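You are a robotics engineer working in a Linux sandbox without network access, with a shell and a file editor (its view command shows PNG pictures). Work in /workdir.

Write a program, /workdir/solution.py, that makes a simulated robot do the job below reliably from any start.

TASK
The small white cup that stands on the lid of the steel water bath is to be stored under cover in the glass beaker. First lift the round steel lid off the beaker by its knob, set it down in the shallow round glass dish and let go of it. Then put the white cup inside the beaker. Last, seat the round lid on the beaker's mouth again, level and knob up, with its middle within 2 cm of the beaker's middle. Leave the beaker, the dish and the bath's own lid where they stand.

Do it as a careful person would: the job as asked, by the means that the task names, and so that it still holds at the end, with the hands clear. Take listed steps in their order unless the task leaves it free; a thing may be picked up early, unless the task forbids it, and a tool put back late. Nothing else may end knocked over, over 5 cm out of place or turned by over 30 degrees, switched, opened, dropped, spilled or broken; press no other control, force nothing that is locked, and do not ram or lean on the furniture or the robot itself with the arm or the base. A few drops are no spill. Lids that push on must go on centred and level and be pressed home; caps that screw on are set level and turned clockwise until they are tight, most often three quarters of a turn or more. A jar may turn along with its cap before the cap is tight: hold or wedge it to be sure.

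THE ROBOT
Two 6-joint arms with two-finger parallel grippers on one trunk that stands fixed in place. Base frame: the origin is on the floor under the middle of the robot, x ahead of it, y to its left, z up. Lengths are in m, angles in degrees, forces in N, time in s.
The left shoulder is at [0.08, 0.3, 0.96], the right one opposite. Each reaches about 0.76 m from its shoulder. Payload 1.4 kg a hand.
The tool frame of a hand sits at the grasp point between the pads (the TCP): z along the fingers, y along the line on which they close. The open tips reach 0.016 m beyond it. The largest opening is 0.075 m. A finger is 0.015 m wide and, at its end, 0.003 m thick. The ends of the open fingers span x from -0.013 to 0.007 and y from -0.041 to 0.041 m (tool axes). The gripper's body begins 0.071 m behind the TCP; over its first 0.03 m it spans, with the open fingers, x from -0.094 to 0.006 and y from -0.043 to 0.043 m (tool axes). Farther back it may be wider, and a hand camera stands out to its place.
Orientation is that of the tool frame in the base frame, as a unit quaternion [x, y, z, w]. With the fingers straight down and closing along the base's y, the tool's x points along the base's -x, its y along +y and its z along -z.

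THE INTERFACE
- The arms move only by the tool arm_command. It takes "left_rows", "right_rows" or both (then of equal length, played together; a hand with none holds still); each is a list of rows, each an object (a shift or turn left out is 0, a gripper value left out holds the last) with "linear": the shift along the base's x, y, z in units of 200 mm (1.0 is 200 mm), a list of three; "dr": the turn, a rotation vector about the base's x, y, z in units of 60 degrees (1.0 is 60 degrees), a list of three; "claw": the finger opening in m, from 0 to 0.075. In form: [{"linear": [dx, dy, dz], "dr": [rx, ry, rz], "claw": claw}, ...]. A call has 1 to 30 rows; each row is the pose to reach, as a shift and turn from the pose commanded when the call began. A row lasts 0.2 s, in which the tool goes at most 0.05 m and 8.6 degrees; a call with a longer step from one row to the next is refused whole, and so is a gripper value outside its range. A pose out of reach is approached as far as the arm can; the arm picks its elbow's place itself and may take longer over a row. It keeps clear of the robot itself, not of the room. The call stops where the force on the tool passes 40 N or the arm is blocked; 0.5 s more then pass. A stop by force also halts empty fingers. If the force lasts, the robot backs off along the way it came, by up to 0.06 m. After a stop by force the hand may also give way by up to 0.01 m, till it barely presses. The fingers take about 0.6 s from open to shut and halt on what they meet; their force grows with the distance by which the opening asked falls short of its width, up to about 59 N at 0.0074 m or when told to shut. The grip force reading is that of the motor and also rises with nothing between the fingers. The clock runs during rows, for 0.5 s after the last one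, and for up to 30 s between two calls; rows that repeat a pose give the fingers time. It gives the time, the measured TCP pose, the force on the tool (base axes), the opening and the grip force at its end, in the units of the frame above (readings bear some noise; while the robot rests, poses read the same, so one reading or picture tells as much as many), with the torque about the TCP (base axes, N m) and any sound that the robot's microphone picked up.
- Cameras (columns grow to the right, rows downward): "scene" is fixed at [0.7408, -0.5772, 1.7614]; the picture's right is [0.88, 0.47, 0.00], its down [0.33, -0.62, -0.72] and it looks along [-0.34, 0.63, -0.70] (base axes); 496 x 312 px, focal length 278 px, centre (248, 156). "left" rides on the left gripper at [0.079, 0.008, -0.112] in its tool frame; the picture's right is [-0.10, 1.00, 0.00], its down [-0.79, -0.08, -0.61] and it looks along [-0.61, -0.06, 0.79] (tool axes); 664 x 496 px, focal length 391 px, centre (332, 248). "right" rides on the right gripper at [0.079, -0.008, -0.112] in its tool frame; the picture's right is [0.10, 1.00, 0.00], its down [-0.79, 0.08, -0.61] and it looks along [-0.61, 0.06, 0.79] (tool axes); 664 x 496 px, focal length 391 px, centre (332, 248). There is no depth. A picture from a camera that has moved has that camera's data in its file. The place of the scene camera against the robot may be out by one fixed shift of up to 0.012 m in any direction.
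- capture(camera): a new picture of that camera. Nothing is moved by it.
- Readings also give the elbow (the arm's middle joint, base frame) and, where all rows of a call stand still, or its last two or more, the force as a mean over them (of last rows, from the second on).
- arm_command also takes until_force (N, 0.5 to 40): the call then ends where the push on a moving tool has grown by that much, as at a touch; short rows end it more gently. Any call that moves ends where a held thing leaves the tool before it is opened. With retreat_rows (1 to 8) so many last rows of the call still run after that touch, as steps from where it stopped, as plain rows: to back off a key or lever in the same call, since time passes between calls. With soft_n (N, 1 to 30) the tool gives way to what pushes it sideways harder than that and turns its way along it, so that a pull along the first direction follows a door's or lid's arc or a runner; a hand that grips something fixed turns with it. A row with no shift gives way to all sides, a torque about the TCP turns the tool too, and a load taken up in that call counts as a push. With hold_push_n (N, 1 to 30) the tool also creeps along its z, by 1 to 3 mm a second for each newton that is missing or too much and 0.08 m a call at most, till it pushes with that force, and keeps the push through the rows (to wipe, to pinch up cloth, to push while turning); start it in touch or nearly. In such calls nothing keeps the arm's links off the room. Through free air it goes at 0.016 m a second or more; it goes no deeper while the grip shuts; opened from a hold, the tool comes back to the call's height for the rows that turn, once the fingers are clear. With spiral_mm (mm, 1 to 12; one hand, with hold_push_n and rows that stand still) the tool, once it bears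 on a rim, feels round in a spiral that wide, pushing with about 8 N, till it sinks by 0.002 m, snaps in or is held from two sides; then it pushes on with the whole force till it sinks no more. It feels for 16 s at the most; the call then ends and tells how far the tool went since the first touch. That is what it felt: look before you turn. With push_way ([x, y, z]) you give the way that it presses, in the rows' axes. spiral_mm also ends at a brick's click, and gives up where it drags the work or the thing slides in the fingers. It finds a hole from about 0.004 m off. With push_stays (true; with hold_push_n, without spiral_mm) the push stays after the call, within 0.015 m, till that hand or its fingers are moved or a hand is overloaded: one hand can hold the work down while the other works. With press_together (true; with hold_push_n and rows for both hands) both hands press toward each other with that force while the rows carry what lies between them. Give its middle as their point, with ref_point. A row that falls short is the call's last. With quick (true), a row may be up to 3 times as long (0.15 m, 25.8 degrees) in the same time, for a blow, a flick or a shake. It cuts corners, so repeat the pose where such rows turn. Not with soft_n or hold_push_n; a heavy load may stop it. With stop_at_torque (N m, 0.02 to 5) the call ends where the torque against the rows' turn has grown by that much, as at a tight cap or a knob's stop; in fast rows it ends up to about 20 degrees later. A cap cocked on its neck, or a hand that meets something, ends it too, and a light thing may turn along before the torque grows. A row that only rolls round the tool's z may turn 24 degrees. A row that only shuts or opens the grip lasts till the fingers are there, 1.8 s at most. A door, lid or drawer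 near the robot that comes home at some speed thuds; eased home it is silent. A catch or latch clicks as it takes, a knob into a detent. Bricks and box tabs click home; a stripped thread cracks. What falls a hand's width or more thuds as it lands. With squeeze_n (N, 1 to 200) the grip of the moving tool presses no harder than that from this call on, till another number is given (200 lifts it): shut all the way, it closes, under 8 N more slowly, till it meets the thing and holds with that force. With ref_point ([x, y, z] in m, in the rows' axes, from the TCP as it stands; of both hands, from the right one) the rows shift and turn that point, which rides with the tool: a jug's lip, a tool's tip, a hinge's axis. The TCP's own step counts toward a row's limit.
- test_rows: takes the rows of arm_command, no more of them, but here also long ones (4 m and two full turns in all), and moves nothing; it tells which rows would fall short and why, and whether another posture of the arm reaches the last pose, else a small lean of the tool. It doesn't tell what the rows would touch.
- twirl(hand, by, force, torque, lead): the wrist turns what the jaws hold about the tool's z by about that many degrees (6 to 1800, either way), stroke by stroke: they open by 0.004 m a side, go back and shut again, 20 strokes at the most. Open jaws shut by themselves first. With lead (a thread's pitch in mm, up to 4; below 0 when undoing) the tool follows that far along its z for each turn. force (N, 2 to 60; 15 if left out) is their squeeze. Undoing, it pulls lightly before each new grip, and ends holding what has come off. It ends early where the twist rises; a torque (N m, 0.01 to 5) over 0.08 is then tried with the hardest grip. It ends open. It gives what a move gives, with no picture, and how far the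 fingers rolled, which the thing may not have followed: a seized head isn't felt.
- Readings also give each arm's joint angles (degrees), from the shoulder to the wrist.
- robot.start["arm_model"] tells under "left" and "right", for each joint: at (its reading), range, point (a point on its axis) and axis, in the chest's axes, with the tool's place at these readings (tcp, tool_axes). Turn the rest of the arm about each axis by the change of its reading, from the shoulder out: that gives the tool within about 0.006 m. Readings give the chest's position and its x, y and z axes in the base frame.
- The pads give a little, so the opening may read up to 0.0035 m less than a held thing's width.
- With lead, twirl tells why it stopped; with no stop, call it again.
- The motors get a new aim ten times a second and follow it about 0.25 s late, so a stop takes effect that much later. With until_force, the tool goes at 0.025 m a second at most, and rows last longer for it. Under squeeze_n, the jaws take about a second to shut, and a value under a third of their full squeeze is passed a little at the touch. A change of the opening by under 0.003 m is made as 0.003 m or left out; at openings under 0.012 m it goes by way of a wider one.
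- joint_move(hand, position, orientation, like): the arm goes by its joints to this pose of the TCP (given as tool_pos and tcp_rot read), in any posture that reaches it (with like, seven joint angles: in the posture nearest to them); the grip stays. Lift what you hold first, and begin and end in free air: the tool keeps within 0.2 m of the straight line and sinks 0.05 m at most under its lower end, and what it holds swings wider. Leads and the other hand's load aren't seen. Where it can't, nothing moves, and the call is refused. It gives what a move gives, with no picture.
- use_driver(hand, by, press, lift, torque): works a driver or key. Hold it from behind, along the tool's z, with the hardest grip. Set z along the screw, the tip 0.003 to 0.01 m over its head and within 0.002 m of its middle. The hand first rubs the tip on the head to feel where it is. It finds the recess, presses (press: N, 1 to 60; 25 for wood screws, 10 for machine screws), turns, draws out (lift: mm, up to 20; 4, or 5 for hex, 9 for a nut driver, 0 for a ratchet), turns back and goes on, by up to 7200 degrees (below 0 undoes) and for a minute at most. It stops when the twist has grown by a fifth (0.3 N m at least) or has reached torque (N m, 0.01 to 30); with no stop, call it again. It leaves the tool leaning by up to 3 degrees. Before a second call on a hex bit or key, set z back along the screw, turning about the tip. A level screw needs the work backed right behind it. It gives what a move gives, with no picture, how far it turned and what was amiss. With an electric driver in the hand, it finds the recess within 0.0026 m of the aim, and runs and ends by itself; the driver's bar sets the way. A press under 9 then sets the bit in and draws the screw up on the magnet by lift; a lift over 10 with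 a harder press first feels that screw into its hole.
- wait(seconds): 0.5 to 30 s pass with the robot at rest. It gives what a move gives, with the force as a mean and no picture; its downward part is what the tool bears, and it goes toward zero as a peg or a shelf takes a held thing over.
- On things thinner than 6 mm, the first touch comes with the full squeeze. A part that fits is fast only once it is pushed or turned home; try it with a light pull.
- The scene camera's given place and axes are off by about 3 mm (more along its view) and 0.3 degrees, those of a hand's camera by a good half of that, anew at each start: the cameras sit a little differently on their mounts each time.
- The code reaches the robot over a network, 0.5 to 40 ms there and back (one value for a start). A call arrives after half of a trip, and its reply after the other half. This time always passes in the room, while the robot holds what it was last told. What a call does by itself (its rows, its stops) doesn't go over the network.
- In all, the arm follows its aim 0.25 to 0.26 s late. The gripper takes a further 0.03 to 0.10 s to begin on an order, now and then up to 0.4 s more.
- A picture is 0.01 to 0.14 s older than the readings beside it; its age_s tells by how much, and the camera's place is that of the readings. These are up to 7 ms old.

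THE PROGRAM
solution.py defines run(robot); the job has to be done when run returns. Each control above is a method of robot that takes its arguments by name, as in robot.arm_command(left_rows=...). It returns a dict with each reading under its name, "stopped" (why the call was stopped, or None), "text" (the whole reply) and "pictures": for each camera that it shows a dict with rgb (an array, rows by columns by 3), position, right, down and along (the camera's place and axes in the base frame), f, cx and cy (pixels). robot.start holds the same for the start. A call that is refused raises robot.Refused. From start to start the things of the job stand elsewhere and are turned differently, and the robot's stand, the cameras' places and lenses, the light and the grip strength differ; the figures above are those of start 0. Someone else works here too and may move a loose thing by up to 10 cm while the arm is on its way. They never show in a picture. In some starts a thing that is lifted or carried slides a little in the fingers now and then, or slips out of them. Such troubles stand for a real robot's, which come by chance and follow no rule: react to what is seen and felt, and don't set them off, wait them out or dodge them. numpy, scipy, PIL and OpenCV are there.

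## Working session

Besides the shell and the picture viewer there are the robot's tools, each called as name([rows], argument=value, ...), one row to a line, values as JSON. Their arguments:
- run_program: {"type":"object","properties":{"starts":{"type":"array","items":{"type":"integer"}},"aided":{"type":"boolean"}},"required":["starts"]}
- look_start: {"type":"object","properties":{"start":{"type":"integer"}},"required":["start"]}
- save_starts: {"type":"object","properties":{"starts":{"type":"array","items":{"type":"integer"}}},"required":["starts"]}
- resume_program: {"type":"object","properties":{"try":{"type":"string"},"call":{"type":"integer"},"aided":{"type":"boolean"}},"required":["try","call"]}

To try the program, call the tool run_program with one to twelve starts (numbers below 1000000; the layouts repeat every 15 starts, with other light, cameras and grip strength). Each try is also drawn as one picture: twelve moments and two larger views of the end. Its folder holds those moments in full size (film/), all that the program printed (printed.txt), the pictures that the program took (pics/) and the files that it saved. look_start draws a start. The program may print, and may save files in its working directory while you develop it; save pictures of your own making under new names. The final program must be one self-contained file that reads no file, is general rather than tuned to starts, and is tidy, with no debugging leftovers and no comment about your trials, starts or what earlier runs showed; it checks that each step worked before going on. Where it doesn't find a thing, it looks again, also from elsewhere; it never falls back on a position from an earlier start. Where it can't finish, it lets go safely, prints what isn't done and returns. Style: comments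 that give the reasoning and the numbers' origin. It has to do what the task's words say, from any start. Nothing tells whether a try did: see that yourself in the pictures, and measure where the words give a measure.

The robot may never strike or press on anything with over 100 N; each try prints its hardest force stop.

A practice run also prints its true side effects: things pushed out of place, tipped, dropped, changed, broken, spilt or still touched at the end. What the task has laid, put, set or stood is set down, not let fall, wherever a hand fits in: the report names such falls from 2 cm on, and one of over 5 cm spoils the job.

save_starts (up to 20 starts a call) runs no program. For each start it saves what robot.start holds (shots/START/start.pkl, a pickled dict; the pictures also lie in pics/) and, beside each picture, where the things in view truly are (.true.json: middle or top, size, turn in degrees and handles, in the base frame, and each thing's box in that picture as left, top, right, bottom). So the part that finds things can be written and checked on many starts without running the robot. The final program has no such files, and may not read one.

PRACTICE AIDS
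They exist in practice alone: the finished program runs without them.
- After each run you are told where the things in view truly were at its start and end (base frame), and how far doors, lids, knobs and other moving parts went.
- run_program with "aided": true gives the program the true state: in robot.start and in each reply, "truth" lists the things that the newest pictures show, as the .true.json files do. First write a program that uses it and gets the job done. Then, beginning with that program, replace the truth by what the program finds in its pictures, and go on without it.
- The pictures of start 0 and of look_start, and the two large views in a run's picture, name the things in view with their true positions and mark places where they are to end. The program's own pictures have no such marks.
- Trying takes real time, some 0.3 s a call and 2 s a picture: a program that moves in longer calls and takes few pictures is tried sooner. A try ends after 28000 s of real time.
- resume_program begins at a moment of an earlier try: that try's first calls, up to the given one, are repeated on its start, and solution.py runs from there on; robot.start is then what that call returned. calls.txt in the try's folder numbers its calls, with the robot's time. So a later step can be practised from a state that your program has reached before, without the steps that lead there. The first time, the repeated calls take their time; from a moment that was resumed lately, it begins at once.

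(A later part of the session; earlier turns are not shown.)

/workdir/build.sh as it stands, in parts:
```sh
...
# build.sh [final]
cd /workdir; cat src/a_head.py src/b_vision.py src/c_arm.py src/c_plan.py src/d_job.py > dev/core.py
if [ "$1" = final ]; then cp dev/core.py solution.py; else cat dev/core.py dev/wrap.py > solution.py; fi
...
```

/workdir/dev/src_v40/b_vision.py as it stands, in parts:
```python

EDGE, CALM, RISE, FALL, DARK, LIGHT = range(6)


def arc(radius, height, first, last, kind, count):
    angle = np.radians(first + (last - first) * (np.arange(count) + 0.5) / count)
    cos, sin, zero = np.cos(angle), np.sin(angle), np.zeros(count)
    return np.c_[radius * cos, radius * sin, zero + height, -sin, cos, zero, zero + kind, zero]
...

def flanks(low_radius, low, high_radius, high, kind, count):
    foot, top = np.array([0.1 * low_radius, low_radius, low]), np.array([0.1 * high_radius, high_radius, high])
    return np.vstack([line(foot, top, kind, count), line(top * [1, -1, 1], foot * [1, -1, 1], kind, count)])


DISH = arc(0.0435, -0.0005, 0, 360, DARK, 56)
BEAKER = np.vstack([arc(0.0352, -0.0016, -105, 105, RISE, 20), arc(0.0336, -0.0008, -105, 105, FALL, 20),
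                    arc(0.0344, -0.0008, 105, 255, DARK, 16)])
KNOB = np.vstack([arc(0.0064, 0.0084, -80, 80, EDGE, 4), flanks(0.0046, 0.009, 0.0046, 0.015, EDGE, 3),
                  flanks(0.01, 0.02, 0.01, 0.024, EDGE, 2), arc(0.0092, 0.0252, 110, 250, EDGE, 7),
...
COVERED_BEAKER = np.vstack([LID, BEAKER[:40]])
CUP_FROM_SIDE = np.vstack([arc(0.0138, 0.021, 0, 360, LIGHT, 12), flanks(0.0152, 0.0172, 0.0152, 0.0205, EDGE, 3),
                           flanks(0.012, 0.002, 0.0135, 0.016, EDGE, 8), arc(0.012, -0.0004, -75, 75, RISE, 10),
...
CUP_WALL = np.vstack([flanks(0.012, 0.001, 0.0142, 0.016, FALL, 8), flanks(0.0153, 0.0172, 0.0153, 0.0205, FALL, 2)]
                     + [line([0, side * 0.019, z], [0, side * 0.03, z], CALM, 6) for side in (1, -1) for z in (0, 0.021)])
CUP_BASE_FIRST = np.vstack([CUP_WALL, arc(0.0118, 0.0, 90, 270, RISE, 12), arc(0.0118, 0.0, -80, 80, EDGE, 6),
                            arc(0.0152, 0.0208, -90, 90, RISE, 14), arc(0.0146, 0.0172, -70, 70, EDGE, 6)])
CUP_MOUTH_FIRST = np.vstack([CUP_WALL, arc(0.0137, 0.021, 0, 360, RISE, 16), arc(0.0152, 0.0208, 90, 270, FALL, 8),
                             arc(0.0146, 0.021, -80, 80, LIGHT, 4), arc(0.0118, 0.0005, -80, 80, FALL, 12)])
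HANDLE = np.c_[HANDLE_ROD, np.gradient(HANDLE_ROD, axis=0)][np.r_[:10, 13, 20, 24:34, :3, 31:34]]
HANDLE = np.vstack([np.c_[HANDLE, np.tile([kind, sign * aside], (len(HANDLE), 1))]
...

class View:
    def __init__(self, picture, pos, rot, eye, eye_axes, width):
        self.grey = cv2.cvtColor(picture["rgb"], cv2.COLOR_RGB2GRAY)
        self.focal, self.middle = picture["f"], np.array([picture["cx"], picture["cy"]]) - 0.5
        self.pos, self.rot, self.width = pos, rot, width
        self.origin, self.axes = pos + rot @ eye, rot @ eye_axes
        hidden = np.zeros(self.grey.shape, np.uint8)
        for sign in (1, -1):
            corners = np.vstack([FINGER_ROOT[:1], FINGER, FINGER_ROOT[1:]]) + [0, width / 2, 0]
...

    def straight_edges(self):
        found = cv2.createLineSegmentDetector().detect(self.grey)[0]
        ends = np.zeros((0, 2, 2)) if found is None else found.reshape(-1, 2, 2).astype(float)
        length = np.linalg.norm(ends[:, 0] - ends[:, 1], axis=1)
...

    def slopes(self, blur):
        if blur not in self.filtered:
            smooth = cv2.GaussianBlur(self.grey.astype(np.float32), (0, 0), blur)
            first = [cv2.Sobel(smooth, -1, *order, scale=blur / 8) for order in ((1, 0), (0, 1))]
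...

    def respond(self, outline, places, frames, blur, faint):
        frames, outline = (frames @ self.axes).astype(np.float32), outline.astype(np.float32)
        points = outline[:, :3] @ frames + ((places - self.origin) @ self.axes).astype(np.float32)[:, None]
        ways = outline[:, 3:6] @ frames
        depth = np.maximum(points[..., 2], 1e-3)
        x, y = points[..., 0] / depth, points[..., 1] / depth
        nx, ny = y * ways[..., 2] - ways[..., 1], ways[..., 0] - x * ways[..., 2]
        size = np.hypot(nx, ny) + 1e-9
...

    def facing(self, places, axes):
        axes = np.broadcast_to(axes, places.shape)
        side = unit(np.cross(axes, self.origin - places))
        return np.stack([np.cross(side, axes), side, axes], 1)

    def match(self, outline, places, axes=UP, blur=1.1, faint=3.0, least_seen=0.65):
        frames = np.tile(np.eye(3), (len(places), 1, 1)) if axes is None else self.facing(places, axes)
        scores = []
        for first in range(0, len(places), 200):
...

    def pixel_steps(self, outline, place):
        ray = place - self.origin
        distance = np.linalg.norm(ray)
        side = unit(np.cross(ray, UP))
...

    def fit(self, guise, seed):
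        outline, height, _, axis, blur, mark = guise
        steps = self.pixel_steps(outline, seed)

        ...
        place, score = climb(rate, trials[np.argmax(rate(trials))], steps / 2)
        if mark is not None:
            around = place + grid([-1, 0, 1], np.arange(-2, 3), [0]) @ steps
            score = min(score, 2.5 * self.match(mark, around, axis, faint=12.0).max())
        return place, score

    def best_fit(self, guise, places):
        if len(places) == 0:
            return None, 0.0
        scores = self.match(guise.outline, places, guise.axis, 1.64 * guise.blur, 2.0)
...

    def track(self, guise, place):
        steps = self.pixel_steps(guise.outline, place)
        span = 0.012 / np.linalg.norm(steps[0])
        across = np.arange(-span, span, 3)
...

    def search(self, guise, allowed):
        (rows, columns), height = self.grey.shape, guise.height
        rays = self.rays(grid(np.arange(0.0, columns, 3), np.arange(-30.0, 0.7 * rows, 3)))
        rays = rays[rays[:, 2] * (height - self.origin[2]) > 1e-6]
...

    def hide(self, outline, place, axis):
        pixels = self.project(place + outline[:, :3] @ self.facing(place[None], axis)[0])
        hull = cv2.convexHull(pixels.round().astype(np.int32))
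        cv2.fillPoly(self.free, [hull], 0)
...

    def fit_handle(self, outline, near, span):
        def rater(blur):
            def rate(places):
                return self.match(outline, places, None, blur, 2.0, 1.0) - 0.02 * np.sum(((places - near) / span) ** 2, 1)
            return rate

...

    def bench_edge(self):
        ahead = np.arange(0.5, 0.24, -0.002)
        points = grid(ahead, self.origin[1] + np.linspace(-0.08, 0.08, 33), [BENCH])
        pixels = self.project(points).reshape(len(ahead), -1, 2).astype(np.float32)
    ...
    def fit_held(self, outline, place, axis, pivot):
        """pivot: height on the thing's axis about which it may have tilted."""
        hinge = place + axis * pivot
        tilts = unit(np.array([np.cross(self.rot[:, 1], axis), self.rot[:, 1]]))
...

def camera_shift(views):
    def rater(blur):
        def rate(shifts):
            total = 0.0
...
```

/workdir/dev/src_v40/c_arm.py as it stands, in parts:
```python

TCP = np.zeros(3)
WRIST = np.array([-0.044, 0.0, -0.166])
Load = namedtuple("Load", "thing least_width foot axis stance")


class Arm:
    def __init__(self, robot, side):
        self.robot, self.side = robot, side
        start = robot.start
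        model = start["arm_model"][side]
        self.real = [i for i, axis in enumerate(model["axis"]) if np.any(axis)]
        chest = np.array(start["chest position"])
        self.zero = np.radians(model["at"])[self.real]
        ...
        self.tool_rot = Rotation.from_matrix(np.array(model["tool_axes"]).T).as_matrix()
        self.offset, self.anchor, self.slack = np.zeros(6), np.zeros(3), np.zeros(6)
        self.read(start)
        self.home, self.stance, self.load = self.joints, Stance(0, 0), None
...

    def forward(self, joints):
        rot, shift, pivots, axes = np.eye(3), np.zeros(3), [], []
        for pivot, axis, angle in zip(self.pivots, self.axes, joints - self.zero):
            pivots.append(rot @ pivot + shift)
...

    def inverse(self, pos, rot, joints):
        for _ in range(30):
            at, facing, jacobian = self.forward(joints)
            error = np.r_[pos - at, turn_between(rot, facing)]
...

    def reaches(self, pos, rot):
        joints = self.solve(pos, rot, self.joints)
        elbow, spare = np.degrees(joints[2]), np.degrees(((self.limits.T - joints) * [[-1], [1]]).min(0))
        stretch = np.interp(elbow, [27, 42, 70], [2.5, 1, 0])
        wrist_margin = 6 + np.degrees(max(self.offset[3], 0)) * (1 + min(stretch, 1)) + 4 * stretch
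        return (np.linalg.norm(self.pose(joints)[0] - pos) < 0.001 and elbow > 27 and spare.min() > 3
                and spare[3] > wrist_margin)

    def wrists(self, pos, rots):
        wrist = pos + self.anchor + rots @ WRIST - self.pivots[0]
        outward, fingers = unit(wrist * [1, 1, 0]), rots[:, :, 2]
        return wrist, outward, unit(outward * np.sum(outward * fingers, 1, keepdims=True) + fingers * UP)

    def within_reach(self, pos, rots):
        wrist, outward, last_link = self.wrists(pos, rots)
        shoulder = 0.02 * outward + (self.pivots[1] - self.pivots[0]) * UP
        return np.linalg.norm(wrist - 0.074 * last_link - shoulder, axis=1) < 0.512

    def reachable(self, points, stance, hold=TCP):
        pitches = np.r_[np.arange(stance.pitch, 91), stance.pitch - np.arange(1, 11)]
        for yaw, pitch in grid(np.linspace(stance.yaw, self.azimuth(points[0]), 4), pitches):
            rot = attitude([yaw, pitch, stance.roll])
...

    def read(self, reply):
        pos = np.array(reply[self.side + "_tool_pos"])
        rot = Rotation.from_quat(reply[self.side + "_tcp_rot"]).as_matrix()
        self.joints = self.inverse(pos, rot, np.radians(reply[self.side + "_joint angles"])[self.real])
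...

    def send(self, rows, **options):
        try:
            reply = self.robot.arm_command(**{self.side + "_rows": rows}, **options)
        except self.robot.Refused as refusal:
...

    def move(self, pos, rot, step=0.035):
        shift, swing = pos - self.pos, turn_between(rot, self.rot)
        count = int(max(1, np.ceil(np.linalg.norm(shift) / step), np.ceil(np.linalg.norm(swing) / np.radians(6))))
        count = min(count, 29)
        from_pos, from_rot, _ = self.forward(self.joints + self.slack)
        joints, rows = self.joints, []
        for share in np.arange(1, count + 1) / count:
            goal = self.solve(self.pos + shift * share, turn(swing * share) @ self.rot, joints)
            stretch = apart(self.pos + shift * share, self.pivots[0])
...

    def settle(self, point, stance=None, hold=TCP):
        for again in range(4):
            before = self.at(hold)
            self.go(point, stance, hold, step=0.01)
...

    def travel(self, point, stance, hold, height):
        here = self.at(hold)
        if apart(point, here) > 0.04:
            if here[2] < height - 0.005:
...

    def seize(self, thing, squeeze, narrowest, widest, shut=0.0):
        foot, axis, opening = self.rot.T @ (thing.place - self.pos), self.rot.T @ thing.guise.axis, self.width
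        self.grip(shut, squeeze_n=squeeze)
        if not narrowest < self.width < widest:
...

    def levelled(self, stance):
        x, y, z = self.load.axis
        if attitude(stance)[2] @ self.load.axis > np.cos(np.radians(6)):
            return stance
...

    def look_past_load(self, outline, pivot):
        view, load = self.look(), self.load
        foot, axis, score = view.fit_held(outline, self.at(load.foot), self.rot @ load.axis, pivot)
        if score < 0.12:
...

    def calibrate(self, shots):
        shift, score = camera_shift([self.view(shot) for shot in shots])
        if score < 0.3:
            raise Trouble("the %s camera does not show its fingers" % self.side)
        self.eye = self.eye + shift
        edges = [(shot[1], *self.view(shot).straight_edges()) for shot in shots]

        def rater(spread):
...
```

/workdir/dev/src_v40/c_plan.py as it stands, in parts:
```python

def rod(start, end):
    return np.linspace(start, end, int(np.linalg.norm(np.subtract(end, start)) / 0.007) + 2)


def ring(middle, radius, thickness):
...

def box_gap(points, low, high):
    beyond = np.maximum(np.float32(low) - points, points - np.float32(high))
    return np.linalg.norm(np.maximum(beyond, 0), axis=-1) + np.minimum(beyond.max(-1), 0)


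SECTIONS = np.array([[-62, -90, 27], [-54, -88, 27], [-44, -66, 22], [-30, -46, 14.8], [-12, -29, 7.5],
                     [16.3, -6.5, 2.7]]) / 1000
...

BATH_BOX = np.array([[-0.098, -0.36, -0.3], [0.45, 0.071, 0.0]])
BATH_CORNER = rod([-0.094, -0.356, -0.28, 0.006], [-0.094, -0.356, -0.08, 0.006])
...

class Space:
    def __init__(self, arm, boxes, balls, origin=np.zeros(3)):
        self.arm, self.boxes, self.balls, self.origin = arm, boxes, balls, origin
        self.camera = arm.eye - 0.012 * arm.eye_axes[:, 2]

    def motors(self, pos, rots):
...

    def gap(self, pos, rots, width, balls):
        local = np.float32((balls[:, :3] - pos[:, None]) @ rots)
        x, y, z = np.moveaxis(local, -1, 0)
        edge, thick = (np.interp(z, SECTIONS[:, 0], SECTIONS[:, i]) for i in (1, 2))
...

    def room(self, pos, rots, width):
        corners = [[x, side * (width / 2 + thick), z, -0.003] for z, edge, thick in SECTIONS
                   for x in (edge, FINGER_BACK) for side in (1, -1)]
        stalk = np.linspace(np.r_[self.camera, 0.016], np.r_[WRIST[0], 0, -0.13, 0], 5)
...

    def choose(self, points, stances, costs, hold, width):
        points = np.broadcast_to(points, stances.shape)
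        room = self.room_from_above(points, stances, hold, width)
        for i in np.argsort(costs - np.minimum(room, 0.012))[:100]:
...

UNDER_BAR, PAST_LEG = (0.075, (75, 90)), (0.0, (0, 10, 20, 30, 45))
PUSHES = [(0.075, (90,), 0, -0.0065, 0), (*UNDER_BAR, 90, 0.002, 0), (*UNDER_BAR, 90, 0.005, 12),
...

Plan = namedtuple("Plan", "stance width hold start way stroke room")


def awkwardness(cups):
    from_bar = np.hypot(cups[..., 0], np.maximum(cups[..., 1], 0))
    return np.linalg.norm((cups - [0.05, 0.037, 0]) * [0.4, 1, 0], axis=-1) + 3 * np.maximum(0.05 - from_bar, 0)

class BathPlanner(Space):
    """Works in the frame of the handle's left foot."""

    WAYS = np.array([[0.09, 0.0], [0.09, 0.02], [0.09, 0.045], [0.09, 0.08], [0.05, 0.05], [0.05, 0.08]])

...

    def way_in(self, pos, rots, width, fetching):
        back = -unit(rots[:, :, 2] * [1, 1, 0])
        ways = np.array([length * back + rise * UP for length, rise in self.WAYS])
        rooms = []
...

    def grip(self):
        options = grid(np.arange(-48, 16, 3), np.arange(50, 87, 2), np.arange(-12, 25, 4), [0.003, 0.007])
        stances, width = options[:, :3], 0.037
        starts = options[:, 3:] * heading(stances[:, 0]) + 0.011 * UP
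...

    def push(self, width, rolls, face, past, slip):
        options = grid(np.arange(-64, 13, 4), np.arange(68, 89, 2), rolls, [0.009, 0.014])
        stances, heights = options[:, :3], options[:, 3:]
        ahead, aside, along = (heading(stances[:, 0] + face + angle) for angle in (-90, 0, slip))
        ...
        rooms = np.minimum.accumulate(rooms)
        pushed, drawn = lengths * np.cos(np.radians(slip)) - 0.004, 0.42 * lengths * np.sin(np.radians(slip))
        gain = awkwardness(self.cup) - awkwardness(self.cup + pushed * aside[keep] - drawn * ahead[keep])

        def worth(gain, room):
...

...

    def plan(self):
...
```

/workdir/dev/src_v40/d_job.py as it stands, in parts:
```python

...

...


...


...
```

```bash
cd /workdir && cat > dev/comm1.py <<'EOF'
exec(open('dev/sub.py').read())
sub('b_vision.py','''
EDGE, CALM, RISE, FALL, DARK, LIGHT = range(6)
''','''

# -------------------------------------------------------------------------------------------------- vision

# Glass, bare steel and white plastic have no colour of their own to go by, so things are known by their outlines.
# An outline has one row for each of its points: the position (3), the way the contour runs there (3), the kind of
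# contour, and a shift across it. For round things z is the axis and x points to the camera, so that one outline
# serves from all sides. The kinds: a step in brightness of either sense, no step at all, a step up or down toward
# the outside of the thing, and a thin dark or light line.
EDGE, CALM, RISE, FALL, DARK, LIGHT = range(6)
''','''def arc(radius, height, first, last, kind, count):
''','''def arc(radius, height, first, last, kind, count):
    """Part of a circle round the axis, between two angles counted from the side that faces the camera."""
''','''def flanks(low_radius, low, high_radius, high, kind, count):
''','''def flanks(low_radius, low, high_radius, high, kind, count):
    """Both sides of a cone's silhouette. From a hand's length away they lie a tenth of the radius before the axis."""
''','''DISH = arc(0.0435, -0.0005, 0, 360, DARK, 56)
''','''def in_any_light(outline):
    """The same outline for a thing that may be lighter or darker than what is behind it."""
    outline = outline.copy()
    outline[np.isin(outline[:, 6], (RISE, FALL)), 6] = EDGE
    return outline


# All radii and heights are measured on the things. A glass rim shows as a dark line, the beaker's near rim as a
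# dark band between two steps.
DISH = arc(0.0435, -0.0005, 0, 360, DARK, 56)
''','''KNOB = np.vstack([''','''
# The lid mirrors the room, so most of its contours may step either way: the knob's foot, stem and head, the brim's
# upper and lower edge, and the shoulder of the dome.
KNOB = np.vstack([''','''CUP_FROM_SIDE = np.vstack([''','''
# The cup is a cone of 12 to 14.4 mm radius under a collar 4 mm high. On the bath it is seen nearly from the side; on
# the bench it is seen from above and is lighter than the top. A fallen cup shows the camera its base or its mouth;
# the calm lines keep longer things with two parallel edges from passing for it.
CUP_FROM_SIDE = np.vstack([''','''                     + [line([0, side * 0.019, z], [0, side * 0.03, z], CALM, 6) for side in (1, -1) for z in (0, 0.021)])
''','''                     + [line([0, side * 0.019, z], [0, side * 0.03, z], CALM, 6)
                        for side in (1, -1) for z in (0, CUP_HEIGHT)])
''','''HANDLE = np.c_[HANDLE_ROD,''','''
# The handle: both sides of the rod with calm beyond them, and the lower ends of the legs. The legs count most, as
# the bar looks the same all along. To tell it from the other rods about the bath, BATH_LID adds the bath's front
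# and left edge and the bare sheet before the handle.
HANDLE = np.c_[HANDLE_ROD,''','''

class View:
    def __init__''','''
# One way in which a thing may stand: its outline, the height of its place, the least score that counts as a find,
# its axis, the blur in pixels that suits its contours, and a part of it that has to be seen as well.
Guise = namedtuple("Guise", "outline height least axis blur mark", defaults=[UP, 1.1, None])


class View:
    """A hand camera's picture with the place it was taken from.

    An outline's score runs from -1 to 1. A thing in plain sight gets 0.3 to 0.7, clutter up to about 0.25; the thin,
    shiny handle gets half as much.
    """

    def __init__''','''        hidden = np.zeros(self.grey.shape, np.uint8)
''','''        # The fingers and the gripper's body, with a border of 3 pixels, count neither for a match nor against it.
        hidden = np.zeros(self.grey.shape, np.uint8)
''','''    def straight_edges(self):
''','''    def straight_edges(self):
        """For each long straight edge: the normal of its plane of sight in the tool frame, and a weight."""
''','''    def slopes(self, blur):
''','''    def slopes(self, blur):
        """The first and second derivatives of the brightness, scaled so that a step gives the same at any blur."""
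''','''    def respond(self, outline, places, frames, blur, faint):
''','''    def respond(self, outline, places, frames, blur, faint):
        """How well each point of the outline agrees with the picture at each place, and whether it is in sight.

        Contrast across the contour counts for it and contrast along it against it. Dividing by their sum makes this
        independent of the light; contrast below faint (in grey levels) is taken for grain.
        """
''','''    def facing(self, places, axes):
''','''    def facing(self, places, axes):
        """Frames that turn a round thing's outline toward the camera."""
''','''    def match(self, outline, places, axes=UP, blur=1.1, faint=3.0, least_seen=0.65):
''','''    def match(self, outline, places, axes=UP, blur=1.1, faint=3.0, least_seen=0.65):
        """The score at each place. It falls off where less than the share least_seen of the outline is in sight."""
''','''    def pixel_steps(self, outline, place):
''','''    def pixel_steps(self, outline, place):
        """Shifts that change the outline's picture by one pixel: sideways, upward, and in size."""
''','''    def fit(self, guise, seed):
''','''    def fit(self, guise, seed):
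        """The best place near the seed. Size gives the depth, helped by the height, which is known to about 4 mm."""
''','''        if mark is not None:
''','''        if mark is not None:
            # A bare beaker looks much like a covered one but for the knob's strong contrasts.
''','''    def best_fit(self, guise, places):
''','''    def best_fit(self, guise, places):
        """Rates the places on a blurred picture, refines the five best that lie apart, and gives the winner."""
''','''    def track(self, guise, place):
''','''    def track(self, guise, place):
        """Finds a thing within 12 mm, as much as two postures of the arm disagree about one place."""
''','''    def search(self, guise, allowed):
''','''    def search(self, guise, allowed):
        """Tries every third pixel clear of the gripper's body. Beyond 0.55 m things are too small to be told apart."""
''','''    def hide(self, outline, place, axis):
''','''    def hide(self, outline, place, axis):
        """Leaves out what a held thing covers."""
''','''    def fit_handle(self, outline, near, span):
''','''    def fit_handle(self, outline, near, span):
        """Finds the handle's left foot within span of near, then leaves the rod out, as it may cross the cup."""
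''','''                return self.match(outline, places, None, blur, 2.0, 1.0) - 0.02 * np.sum(((places - near) / span) ** 2, 1)
''','''                astray = np.sum(((places - near) / span) ** 2, 1)
                return self.match(outline, places, None, blur, 2.0, 1.0) - 0.02 * astray
''','''    def bench_edge(self):
''','''    def bench_edge(self):
        """Going toward the robot over the white top, the x at which most of a 16 cm strip turns 15 % darker."""
''','''        """pivot: height on the thing's axis about which it may have tilted."""
''','''        """The place, axis and score of a thing that may have slid by some 6 mm or tilted by some 0.15 rad.

        The pivot is the height on its axis at which it is held or rests.
        """
''','''def camera_shift(views):
''','''def camera_shift(views):
    """How far the camera sits from its given place on the hand, by where it shows its own dark fingers."""
''')
sub('d_job.py','''Guise = namedtuple("Guise", "outline height least axis blur mark", defaults=[UP, 1.1, None])
''','','''PAD_HOLD = np.array([-0.001, 0.0, 0.0095])
''','','''def in_any_light(outline):
    outline = outline.copy()
    outline[np.isin(outline[:, 6], (RISE, FALL)), 6] = EDGE
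    return outline


''','')
sub('c_arm.py','''
TCP = np.zeros(3)
WRIST = np.array([-0.044, 0.0, -0.166])
Load = namedtuple("Load", "thing least_width foot axis stance")


class Arm:
''','''

# ---------------------------------------------------------------------------------------------------- arms

WRIST = np.array([-0.044, 0.0, -0.166])  # where the last two joints' axes cross, in the tool frame (arm model)

# What a hand holds: the thing, the opening below which it is gone, its place and axis in the tool frame, and the
# stance in which it was picked up.
Load = namedtuple("Load", "thing least_width foot axis stance")


class Arm:
    """One arm with its camera. pos and rot are the tool's pose, corrected by what calibrate has found."""

''','''        self.real = [i for i, axis in enumerate(model["axis"]) if np.any(axis)]
''','''        self.real = [i for i, axis in enumerate(model["axis"]) if np.any(axis)]  # six of the seven readings
''','''        self.offset, self.anchor, self.slack = np.zeros(6), np.zeros(3), np.zeros(6)
''','''        self.offset = np.zeros(6)  # true joint angles less their readings
        self.anchor = np.zeros(3)  # the shift that these offsets alone would give the tool in its first posture
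        self.slack = np.zeros(6)  # commanded joint angles less their readings
''','''    def forward(self, joints):
''','''    def forward(self, joints):
        """The tool's position, rotation and Jacobian by the arm model."""
''','''    def inverse(self, pos, rot, joints):
''','''    def inverse(self, pos, rot, joints):
        """Damped Newton steps from the given joints. The arm is straight at an elbow angle of 15 degrees."""
''','''    def reaches(self, pos, rot):
''','''    def reaches(self, pos, rot):
        """Whether the pose can be held with room left for corrections.

        At 27 degrees the elbow is 3 mm short of full stretch. The wrist needs a margin for its offset and for the
        command's lead, and the straighter the arm, the more it bends for each millimetre.
        """
''','''    def wrists(self, pos, rots):
''','''    def wrists(self, pos, rots):
        """The wrist as seen from the shoulder, the way in which the arm's plane points, and the link before it."""
''','''    def within_reach(self, pos, rots):
''','''    def within_reach(self, pos, rots):
        """A quick form of reaches for many poses: upper arm and forearm span 0.512 m, the next link 0.074 m."""
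''','''    def reachable(self, points, stance, hold=TCP):
''','''    def reachable(self, points, stance, hold=TCP):
        """The stance nearest to the wanted one in which all the points are reached."""
''','''    def read(self, reply):
''','''    def read(self, reply):
        """The pose is read more finely than the joints, so these are worked back from it."""
''','''    def send(self, rows, **options):
''','''    def send(self, rows, **options):
        """Runs the rows and checks that they got through and that the load is still held."""
''','''            self.slack = np.zeros(6)
        if self.load''','''            self.slack = np.zeros(6)  # a stop sets the command back to the measured pose
        if self.load''','''    def move(self, pos, rot, step=0.035):
''','''    def move(self, pos, rot, step=0.035):
        """A straight move in rows of at most step and 6 degrees, well within the limits of 0.05 m and 8.6 degrees.

        Friction leaves each joint short of its command, so it is sent on by its measured play, in the sense in which
        it turns; the shoulder's play grows as the arm is stretched out. Half of what is still missing is added to
        the next move, which takes up the sag under a load without overshooting.
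        """
''','''    def settle(self, point, stance=None, hold=TCP):
''','''    def settle(self, point, stance=None, hold=TCP):
        """Goes slowly and corrects to 1.5 mm. In free air a move misses by under 1 cm, and a repeat halves that."""
''','''    def travel(self, point, stance, hold, height):
''','''    def travel(self, point, stance, hold, height):
        """Goes over the things on the bench at that height. On the bath's side it goes across near the robot."""
''','''    def seize(self, thing, squeeze, narrowest, widest, shut=0.0):
''','''    def seize(self, thing, squeeze, narrowest, widest, shut=0.0):
        """Grips the thing and checks by the opening that it is between the fingers."""
''','''    def levelled(self, stance):
''','''    def levelled(self, stance):
        """The stance, changed so that it makes up for a load that has tilted by over 6 degrees in the fingers."""
''','''    def look_past_load(self, outline, pivot):
''','''    def look_past_load(self, outline, pivot):
        """Checks that the load is there, notes how it sits in the fingers now, and gives the view without it."""
''','''    def calibrate(self, shots):
''','''    def calibrate(self, shots):
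        """Finds the camera's true place on the hand, and the offsets of the three wrist joints.

        The hand's true attitude lies up to 6 degrees from its reading. Most long edges in the room run along one of
        the base's axes, so the offsets are those that put most edges' planes of sight on an axis.
        """
''')
sub('c_plan.py','''

def rod(start, end):
''','''
# ------------------------------------------------------------------------------------------------ planning

# Obstacles are upright boxes, given by two corners, and balls, given as rows of x, y, z and radius.


def rod(start, end):
''','''def box_gap(points, low, high):
''','''def box_gap(points, low, high):
    """The distance from a box, below zero inside it."""
''','''SECTIONS = np.array(''','''# A finger is a wedge with a flat back on the camera's side. Each section gives z, the x of its sloping edge and its
# thickness. The wrist's motor sticks out of the arm beside the last link.
SECTIONS = np.array(''','''BATH_BOX = np.array(''','''# The bath and the rig that belongs to it, measured from the handle's left foot: the air pump on the bench, and the
# flow meter's valve and tube, which hang beside the lid.
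BATH_BOX = np.array(''','''class Space:
''','''class Space:
    """Tells how much room a hand has among obstacles, for many poses at once."""

''','''        self.camera = arm.eye - 0.012 * arm.eye_axes[:, 2]
''','''        self.camera = arm.eye - 0.012 * arm.eye_axes[:, 2]  # the middle of its housing, a ball of 16 mm radius
''','''    def gap(self, pos, rots, width, balls):
''','''    def gap(self, pos, rots, width, balls):
        """The balls' least distance from the fingers, the body, its two slides, the wrist, the camera and the motor."""
''','''    def room(self, pos, rots, width):
''','''    def room(self, pos, rots, width):
        """The least distance from any obstacle. Against the boxes, the hand's corners stand in for it."""
''','''    def choose(self, points, stances, costs, hold, width):
''','''    def choose(self, points, stances, costs, hold, width):
        """The cheapest stance that comes down with over 3 mm of room, or None. Room up to 12 mm offsets the cost."""
''','''UNDER_BAR, PAST_LEG =''','''# The bath's top is so high and far that the fingers reach it only pointing forward, and the camera then hangs
# below them. So a cup close to the handle cannot be gripped; it is first pushed clear with one fingertip. Either the
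# open hand is rolled over, so that its lower finger goes under the bar, or the shut fingers go past the left leg.
# A manner of pushing: the opening, the rolls to try, the side on which the cup is (90 is left, 0 ahead), how far the
# tip goes past the cup's middle, and the angle by which the stroke leans back toward the hand.
UNDER_BAR, PAST_LEG =''','''Plan = namedtuple("Plan", "stance width hold start way stroke room")
''','''# The hold comes in along way to start, which counts from the cup. It then grips, or pushes by stroke if there is one.
Plan = namedtuple("Plan", "stance width hold start way stroke room")
PORCH = np.array([-0.07, 0.0, 0.0])  # from the outer end of a way in to where the hand is clear of the bath
''','''def awkwardness(cups):
''','''def awkwardness(cups):
    """How far cups are from the free part of the lid, between the handle and the left edge and 5 cm from the bar."""
''','''    """Works in the frame of the handle's left foot."""

    WAYS =''','''    """Plans the left hand's next move at the cup, counting from the handle's left foot."""

    # Straight ways in, as length and descent: from level ones under the bar to steep ones over it.
    WAYS =''','''    def way_in(self, pos, rots, width, fetching):
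''','''    def way_in(self, pos, rots, width, fetching):
        """The roomiest way to each pose. A fetched cup has to rise on the way back and pass the handle as well."""
''','''    def grip(self):
''','''    def grip(self):
        """The roomiest grip round the cup: 3.5 mm of play a side, the tips at half its height and past its middle."""
''','''    def push(self, width, rolls, face, past, slip):
''','''    def push(self, width, rolls, face, past, slip):
        """The best push in this manner and its worth. It acts low on the wall, or the cup would tip, not slide."""
''','''        pushed, drawn = lengths''','''        # The first 4 mm close the gap to the cup, and as the cup rolls on the finger it follows under half of a draw.
        pushed, drawn = lengths''','''        def worth(gain, room):
''','''        def worth(gain, room):
            # A gain under 6 mm is lost in the errors. The first millimetres of room are worth the most.
''','''    def plan(self):
''','''    def plan(self):
        """A grip if it has 4.5 mm of room, twice the error of a close look; else whichever is roomier."""
''')
EOF
python dev/comm1.py
cat > dev/comm2.py <<'EOF'
exec(open('dev/sub.py').read())
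sub('d_job.py','''

COVERED = Guise(''','''

# ------------------------------------------------------------------------------------------------- the job

# Each least score lies between what the thing gets in poor light and what clutter gets. A fallen lid lies flat on
# the bench, in or on the dish, or aslant on the dish's rim (0.2 = rim height over lid width). A fallen cup stands on
# its mouth or lies on its side, where its taper lifts its axis by 0.14.
COVERED = Guise(''','''TRAVEL = 1.055
''','''TRAVEL = 1.055  # a height for empty hands, 3.5 cm over the knob of the covered beaker
''','''class Thing:
''','''class Thing:
    """A loose thing: where it is (None while that is not known) and in which guise."""

''','''    def doubt(self, why):
''','''    def doubt(self, why):
        """Gives up a place that has led nowhere, so that the next search does not end there again."""
''','''    def spot(self, view):
''','''    def spot(self, view):
        """Corrects the place by a close view and gives the change.

        Where the thing is expected, a score 0.05 lower will do. If it is not plainly there, the search covers the
        10 cm by which someone may have moved it. A change of over 25 mm calls for a new plan.
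        """
''','''    def seek(self, views, allowed):
''','''    def seek(self, views, allowed):
        """Searches view after view till a find is plain. A lost thing is sought within 15 cm of its last place first."""
''','''        guises, regions = (self.usual, [anywhere]) if self.last is None else (self.usual + self.fallen, [nearby, anywhere])
        best = 0.0
        for region, same_views in zip(regions, tee(views)):
''','''        lost, best = self.last is not None, 0.0
        guises = self.usual + self.fallen if lost else self.usual
        for region, same_views in zip([nearby, anywhere] if lost else [anywhere], tee(views)):
''','''        self.dead_ends = []


class Job:
''','''        self.dead_ends = []  # with nothing else found, they get another chance


class Job:
''','''        self.edge = self.handle = None
        self.way_out, self.berth = [], 0.002

    def bench_shots(self, arm):
''','''        self.edge = None  # the x of the bench's front edge
        self.handle = None  # the left foot of the handle on the bath's lid
        self.way_out = []  # the left hand's way back from over the bath
        self.berth = 0.002  # extra distance to keep from fixed things

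    # Finding things

    def bench_shots(self, arm):
        """Pictures of the arm's half of the bench, far parts first, from places over or before its edge."""
''','''    def bath_shots(self):
        for x, y, z, yaw in ((0.33, 0.26, 1.3, -15), (0.4, 0.33, 1.28, 5), (0.42, 0.2, 1.3, 0), (0.42, 0.42, 1.3, -10)):
            self.left.go(np.array([x, y, z]), Stance(yaw, 60))
''','''    def bath_shots(self):
        """Pictures across the left arm's half of the bench, with the camera 9 cm or more above the bath's top."""
        for *point, yaw in ((0.33, 0.26, 1.3, -15), (0.4, 0.33, 1.28, 5), (0.42, 0.2, 1.3, 0), (0.42, 0.42, 1.3, -10)):
            self.left.go(np.array(point), Stance(yaw, 60))
''','''    def survey_bench(self):
''','''    def survey_bench(self):
        # The hands begin below the bench's top and close before its edge, so they first rise straight up.
''','''    def survey_bath(self):
''','''    def survey_bath(self):
        """Finds the handle. Rods behind it can pass for it in one view, so views have to agree within 3 cm."""
''','''            fits.append(arm.view(shot).fit_handle(BATH_LID, np.array([0.57, 0.3, BATH_TOP]), [0.1, 0.2, 0.012]))
''','''            # The region is the part of the bench, before the left shoulder, in which that arm reaches the bath's top.
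            fits.append(arm.view(shot).fit_handle(BATH_LID, np.array([0.57, 0.3, BATH_TOP]), [0.1, 0.2, 0.012]))
''','''    def on_bench(self, places):
''','''    def on_bench(self, places):
        """Which places are on the bench within the arms' range, and not inside the bath or the pump."""
''','''    def locate(self, thing):
''','''    def locate(self, thing):
        """The thing's place; if that is not known, the bench is searched for it."""
''','''    def park(self, arm):
''','''    # Keeping clear

    def park(self, arm):
        """Brings the hand before its shoulder, high up and behind the bench's edge."""
''','''    def withdraw(self):
''','''    def withdraw(self):
        """Backs out from over the bath the way the hand came, and lifts the hands to the travelling height."""
''','''    def bench_space(self, arm, aim):
''','''    def bench_space(self, arm, aim):
        """The obstacles on the bench for a hand that is going to the thing aim."""
''','''    def turn_clear(self, aim, point, stance, hold, width):
''','''    def turn_clear(self, aim, point, stance, hold, width):
        """The right hand's stance, turned as little as need be for it to fit in, or None."""
''','''    def approach(self, arm, thing, stance, hold, offset, hover, tolerance):
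''','''    def approach(self, arm, thing, stance, hold, offset, hover, tolerance):
        """Brings the hold to hover over a point of the thing, looking and correcting till two looks agree."""
''','''    def take_lid(self, target):
        arm, lid = self.right, self.lid
''','''    # The lid

    def take_lid(self, target):
        """Grips the knob in a stance that also reaches the target, so that the lid stays level on the way.

        At a pitch of 32 degrees the camera sees the knob between the fingers and stays clear of the brim. The knob is
        20 mm wide; 25 N keeps the lid from swinging on it.
        """
        arm, lid = self.right, self.lid
''','''    def move_lid(self, target, sink, guise):
''','''    def move_lid(self, target, sink, guise):
        """Sets the lid down on the target, sink below its rim, lets go, and checks to half the 2 cm that are allowed."""
''','''    def look_over_bath(self, point, stance, hold, doubt):
''','''    # The cup on the bath

    def look_over_bath(self, point, stance, hold, doubt):
        """A view with neither hold nor camera below the point, and how far the handle has seemed to move in it.

        The handle is measured anew in each view, so that it shares the cup's error.
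        """
''','''    def find_cup_on_bath(self):
        def on_lid''','''    def find_cup_on_bath(self):
        """Searches the bath's lid from up to three sides, as a leg of the handle can hide the cup."""
        def on_lid''','''    def vantage(self, plan):
''','''    def vantage(self, plan):
        """A place to look from, 8.5 cm before the cup and short of the bar, in nearly the planned posture."""
''','''    def aim_at_cup(self):
''','''    def aim_at_cup(self):
        """Plans, looks from the planned posture, which has the same pose error, and plans again till both agree."""
''','''            sight = unit(''','''            # At this low angle only the cup's size tells its distance, so that is averaged with the earlier estimate.
            sight = unit(''','''    def reach_for_cup(self):
''','''    def reach_for_cup(self):
        """One move at the cup on the bath: it is either fetched or pushed toward where it can be."""
''','''        if room < -0.004:
''','''        if room < -0.004:  # beyond the error of a look, so the hand would surely touch
''','''        for share in (1, 0.75, 0.5, 0.25, 0):
''','''        # Short steps show a touch before it can shift the bath's light lid. A held cup goes back 3 mm higher.
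        for share in (1, 0.75, 0.5, 0.25, 0):
''','''            arm.seize(cup, 8, 0.024, 0.032)
''','''            arm.seize(cup, 8, 0.024, 0.032)  # gently, as the thin cup gives; its collar is 30 mm wide
''','''    def free_spot(self):
''','''    # The cup on the bench

    def free_spot(self):
        """A place that both hands reach, away from the glassware.

        It is only 5 cm from the edge, so that the camera of a hand that points forward can hang down past the bench.
        """
''','''    def resting_stances(self, arm):
''','''    def resting_stances(self, arm):
        """The stances in which the hand has room at the free spot."""
''','''    def set_down(self, arm):
''','''    def set_down(self, arm):
        """Sets the load down on the free spot, as nearly upright as the hand allows, and lets go."""
''','''        lean = np.sqrt(max(1 - upright ** 2, 0))
''','''        # A cup that leans touches down with the edge of its base, or of its collar, before its middle does.
        lean = np.sqrt(max(1 - upright ** 2, 0))
''','''        if upright < 0.7:
''','''        if upright < 0.7:  # let go at over 45 degrees, it may come to rest either way
''','''    def righting_stance(self, arm, point):
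''','''    def righting_stance(self, arm, point):
        """Cost and stance of a level grip across the cup after which the hand can stand it most nearly upright."""
''','''    def shift_cup(self):
''','''    def shift_cup(self):
        """Picks up by its collar a cup that has fallen over or stands where it cannot be pinched."""
''','''    def pinch_stance(self):
''','''    def pinch_stance(self):
        """The stance for the pinch, or None. At a pitch of 19 degrees the fingers' wedge goes deepest into the beaker."""
''','''    def pinch_cup(self, stance):
''','''    def pinch_cup(self, stance):
        """Pinches the top 6.5 mm of the cup's left wall, with one finger inside.

        The cup then hangs beside the shut fingers. Asking for 3 mm, not for none, keeps the squeeze on the wall low.
        """
''','''    def lowest_release(self, stance, opening):
''','''    def lowest_release(self, stance, opening):
        """The lowest place for the cup at which it and the opened fingers keep 4 mm from the glass.

        The hand is wider than the beaker's mouth, so the cup has to drop the last 3 to 4 cm.
        """
''','''    def open_in_beaker(self, widths):
''','''    def open_in_beaker(self, widths):
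        """Opens by steps, and draws the fingers back in at once if they meet the glass."""
''','''    def lower_cup(self):
''','''    def lower_cup(self):
        """Lets the cup go in the beaker. If a look shows it still on a finger, it goes back in and opens wider."""
''','''    def stow_cup(self):
''','''    # The steps

    def stow_cup(self):
        """Does whatever comes next for the cup as it stands, so that it goes on rightly after any trouble."""
''','''    def let_go(self):
''','''    def let_go(self):
        """After a failure, sets down whatever is still held."""
''','''    def attempt(self, step, tries):
''','''    def attempt(self, step, tries):
        """Tries the step till it works. After each touch, the hands keep 4 mm farther from the fixed things."""
''')
EOF
python dev/comm2.py; ./build.sh final; awk 'length>120{print FNR": "length": "$0}' solution.py; wc -l solution.py; python - <<'EOF'
import ast
def strip(p):
    t=ast.parse(open(p).read())
    for n in ast.walk(t):
        if isinstance(n,(ast.FunctionDef,ast.ClassDef,ast.Module)) and ast.get_docstring(n): n.body=n.body[1:]
    return sorted(ast.unparse(t).split('\n'))
import difflib
print('\n'.join(l for l in difflib.unified_diff(strip('dev/core_v40.py'),strip('solution.py'),n=0,lineterm='') if not l.startswith('@@')))
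EOF
```

```text
981: 121:         """Searches view after view till a find is plain. A lost thing is sought within 15 cm of its last place first."""
1150: 121:         """Sets the lid down on the target, sink below its rim, lets go, and checks to half the 2 cm that are allowed."""
1265: 123:         return stances[self.bench_space(arm, self.cup).room_from_above(spot + 0.013 * UP, stances, TIP_HOLD, 0.05) > 0.008]
1320: 122:         """The stance for the pinch, or None. At a pitch of 19 degrees the fingers' wedge goes deepest into the beaker."""
1457 solution.py
--- 
+++ 
+                astray = np.sum(((places - near) / span) ** 2, 1)
-                return self.match(outline, places, None, blur, 2.0, 1.0) - 0.02 * np.sum(((places - near) / span) ** 2, 1)
+                return self.match(outline, places, None, blur, 2.0, 1.0) - 0.02 * astray
-            self.left.go(np.array([x, y, z]), Stance(yaw, 60))
+            self.left.go(np.array(point), Stance(yaw, 60))
-        best = 0.0
+        for *point, yaw in ((0.33, 0.26, 1.3, -15), (0.4, 0.33, 1.28, 5), (0.42, 0.2, 1.3, 0), (0.42, 0.42, 1.3, -10)):
-        for region, same_views in zip(regions, tee(views)):
+        for region, same_views in zip([nearby, anywhere] if lost else [anywhere], tee(views)):
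-        for x, y, z, yaw in ((0.33, 0.26, 1.3, -15), (0.4, 0.33, 1.28, 5), (0.42, 0.2, 1.3, 0), (0.42, 0.42, 1.3, -10)):
-        guises, regions = (self.usual, [anywhere]) if self.last is None else (self.usual + self.fallen, [nearby, anywhere])
+        guises = self.usual + self.fallen if lost else self.usual
+        lost, best = (self.last is not None, 0.0)
+        self.anchor = np.zeros(3)
+        self.berth = 0.002
-        self.edge = self.handle = None
+        self.edge = None
+        self.handle = None
-        self.offset, self.anchor, self.slack = (np.zeros(6), np.zeros(3), np.zeros(6))
+        self.offset = np.zeros(6)
+        self.slack = np.zeros(6)
-        self.way_out, self.berth = ([], 0.002)
+        self.way_out = []
-CUP_WALL = np.vstack([flanks(0.012, 0.001, 0.0142, 0.016, FALL, 8), flanks(0.0153, 0.0172, 0.0153, 0.0205, FALL, 2)] + [line([0, side * 0.019, z], [0, side * 0.03, z], CALM, 6) for side in (1, -1) for z in (0, 0.021)])
+CUP_WALL = np.vstack([flanks(0.012, 0.001, 0.0142, 0.016, FALL, 8), flanks(0.0153, 0.0172, 0.0153, 0.0205, FALL, 2)] + [line([0, side * 0.019, z], [0, side * 0.03, z], CALM, 6) for side in (1, -1) for z in (0, CUP_HEIGHT)])
```

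```bash
cd /workdir && python - <<'EOF'
exec(open('dev/sub.py').read())
sub('d_job.py','Searches view after view till a find is plain. A lost thing is sought within 15 cm of its last place first.','Searches view after view till a find is plain; for a lost thing, within 15 cm of its last place first.',
'lets go, and checks to half the 2 cm that are allowed.','lets go, and checks to half the 2 cm allowed.',
'''        return stances[self.bench_space(arm, self.cup).room_from_above(spot + 0.013 * UP, stances, TIP_HOLD, 0.05) > 0.008]
''','''        room = self.bench_space(arm, self.cup).room_from_above(spot + 0.013 * UP, stances, TIP_HOLD, 0.05)
        return stances[room > 0.008]
''',"The stance for the pinch, or None. At a pitch of 19 degrees the fingers' wedge goes deepest into the beaker.","The stance for the pinch, or None. At a pitch of 19 degrees the fingers go deepest into the beaker.")
EOF
./build.sh
```

```text
(no output)
```

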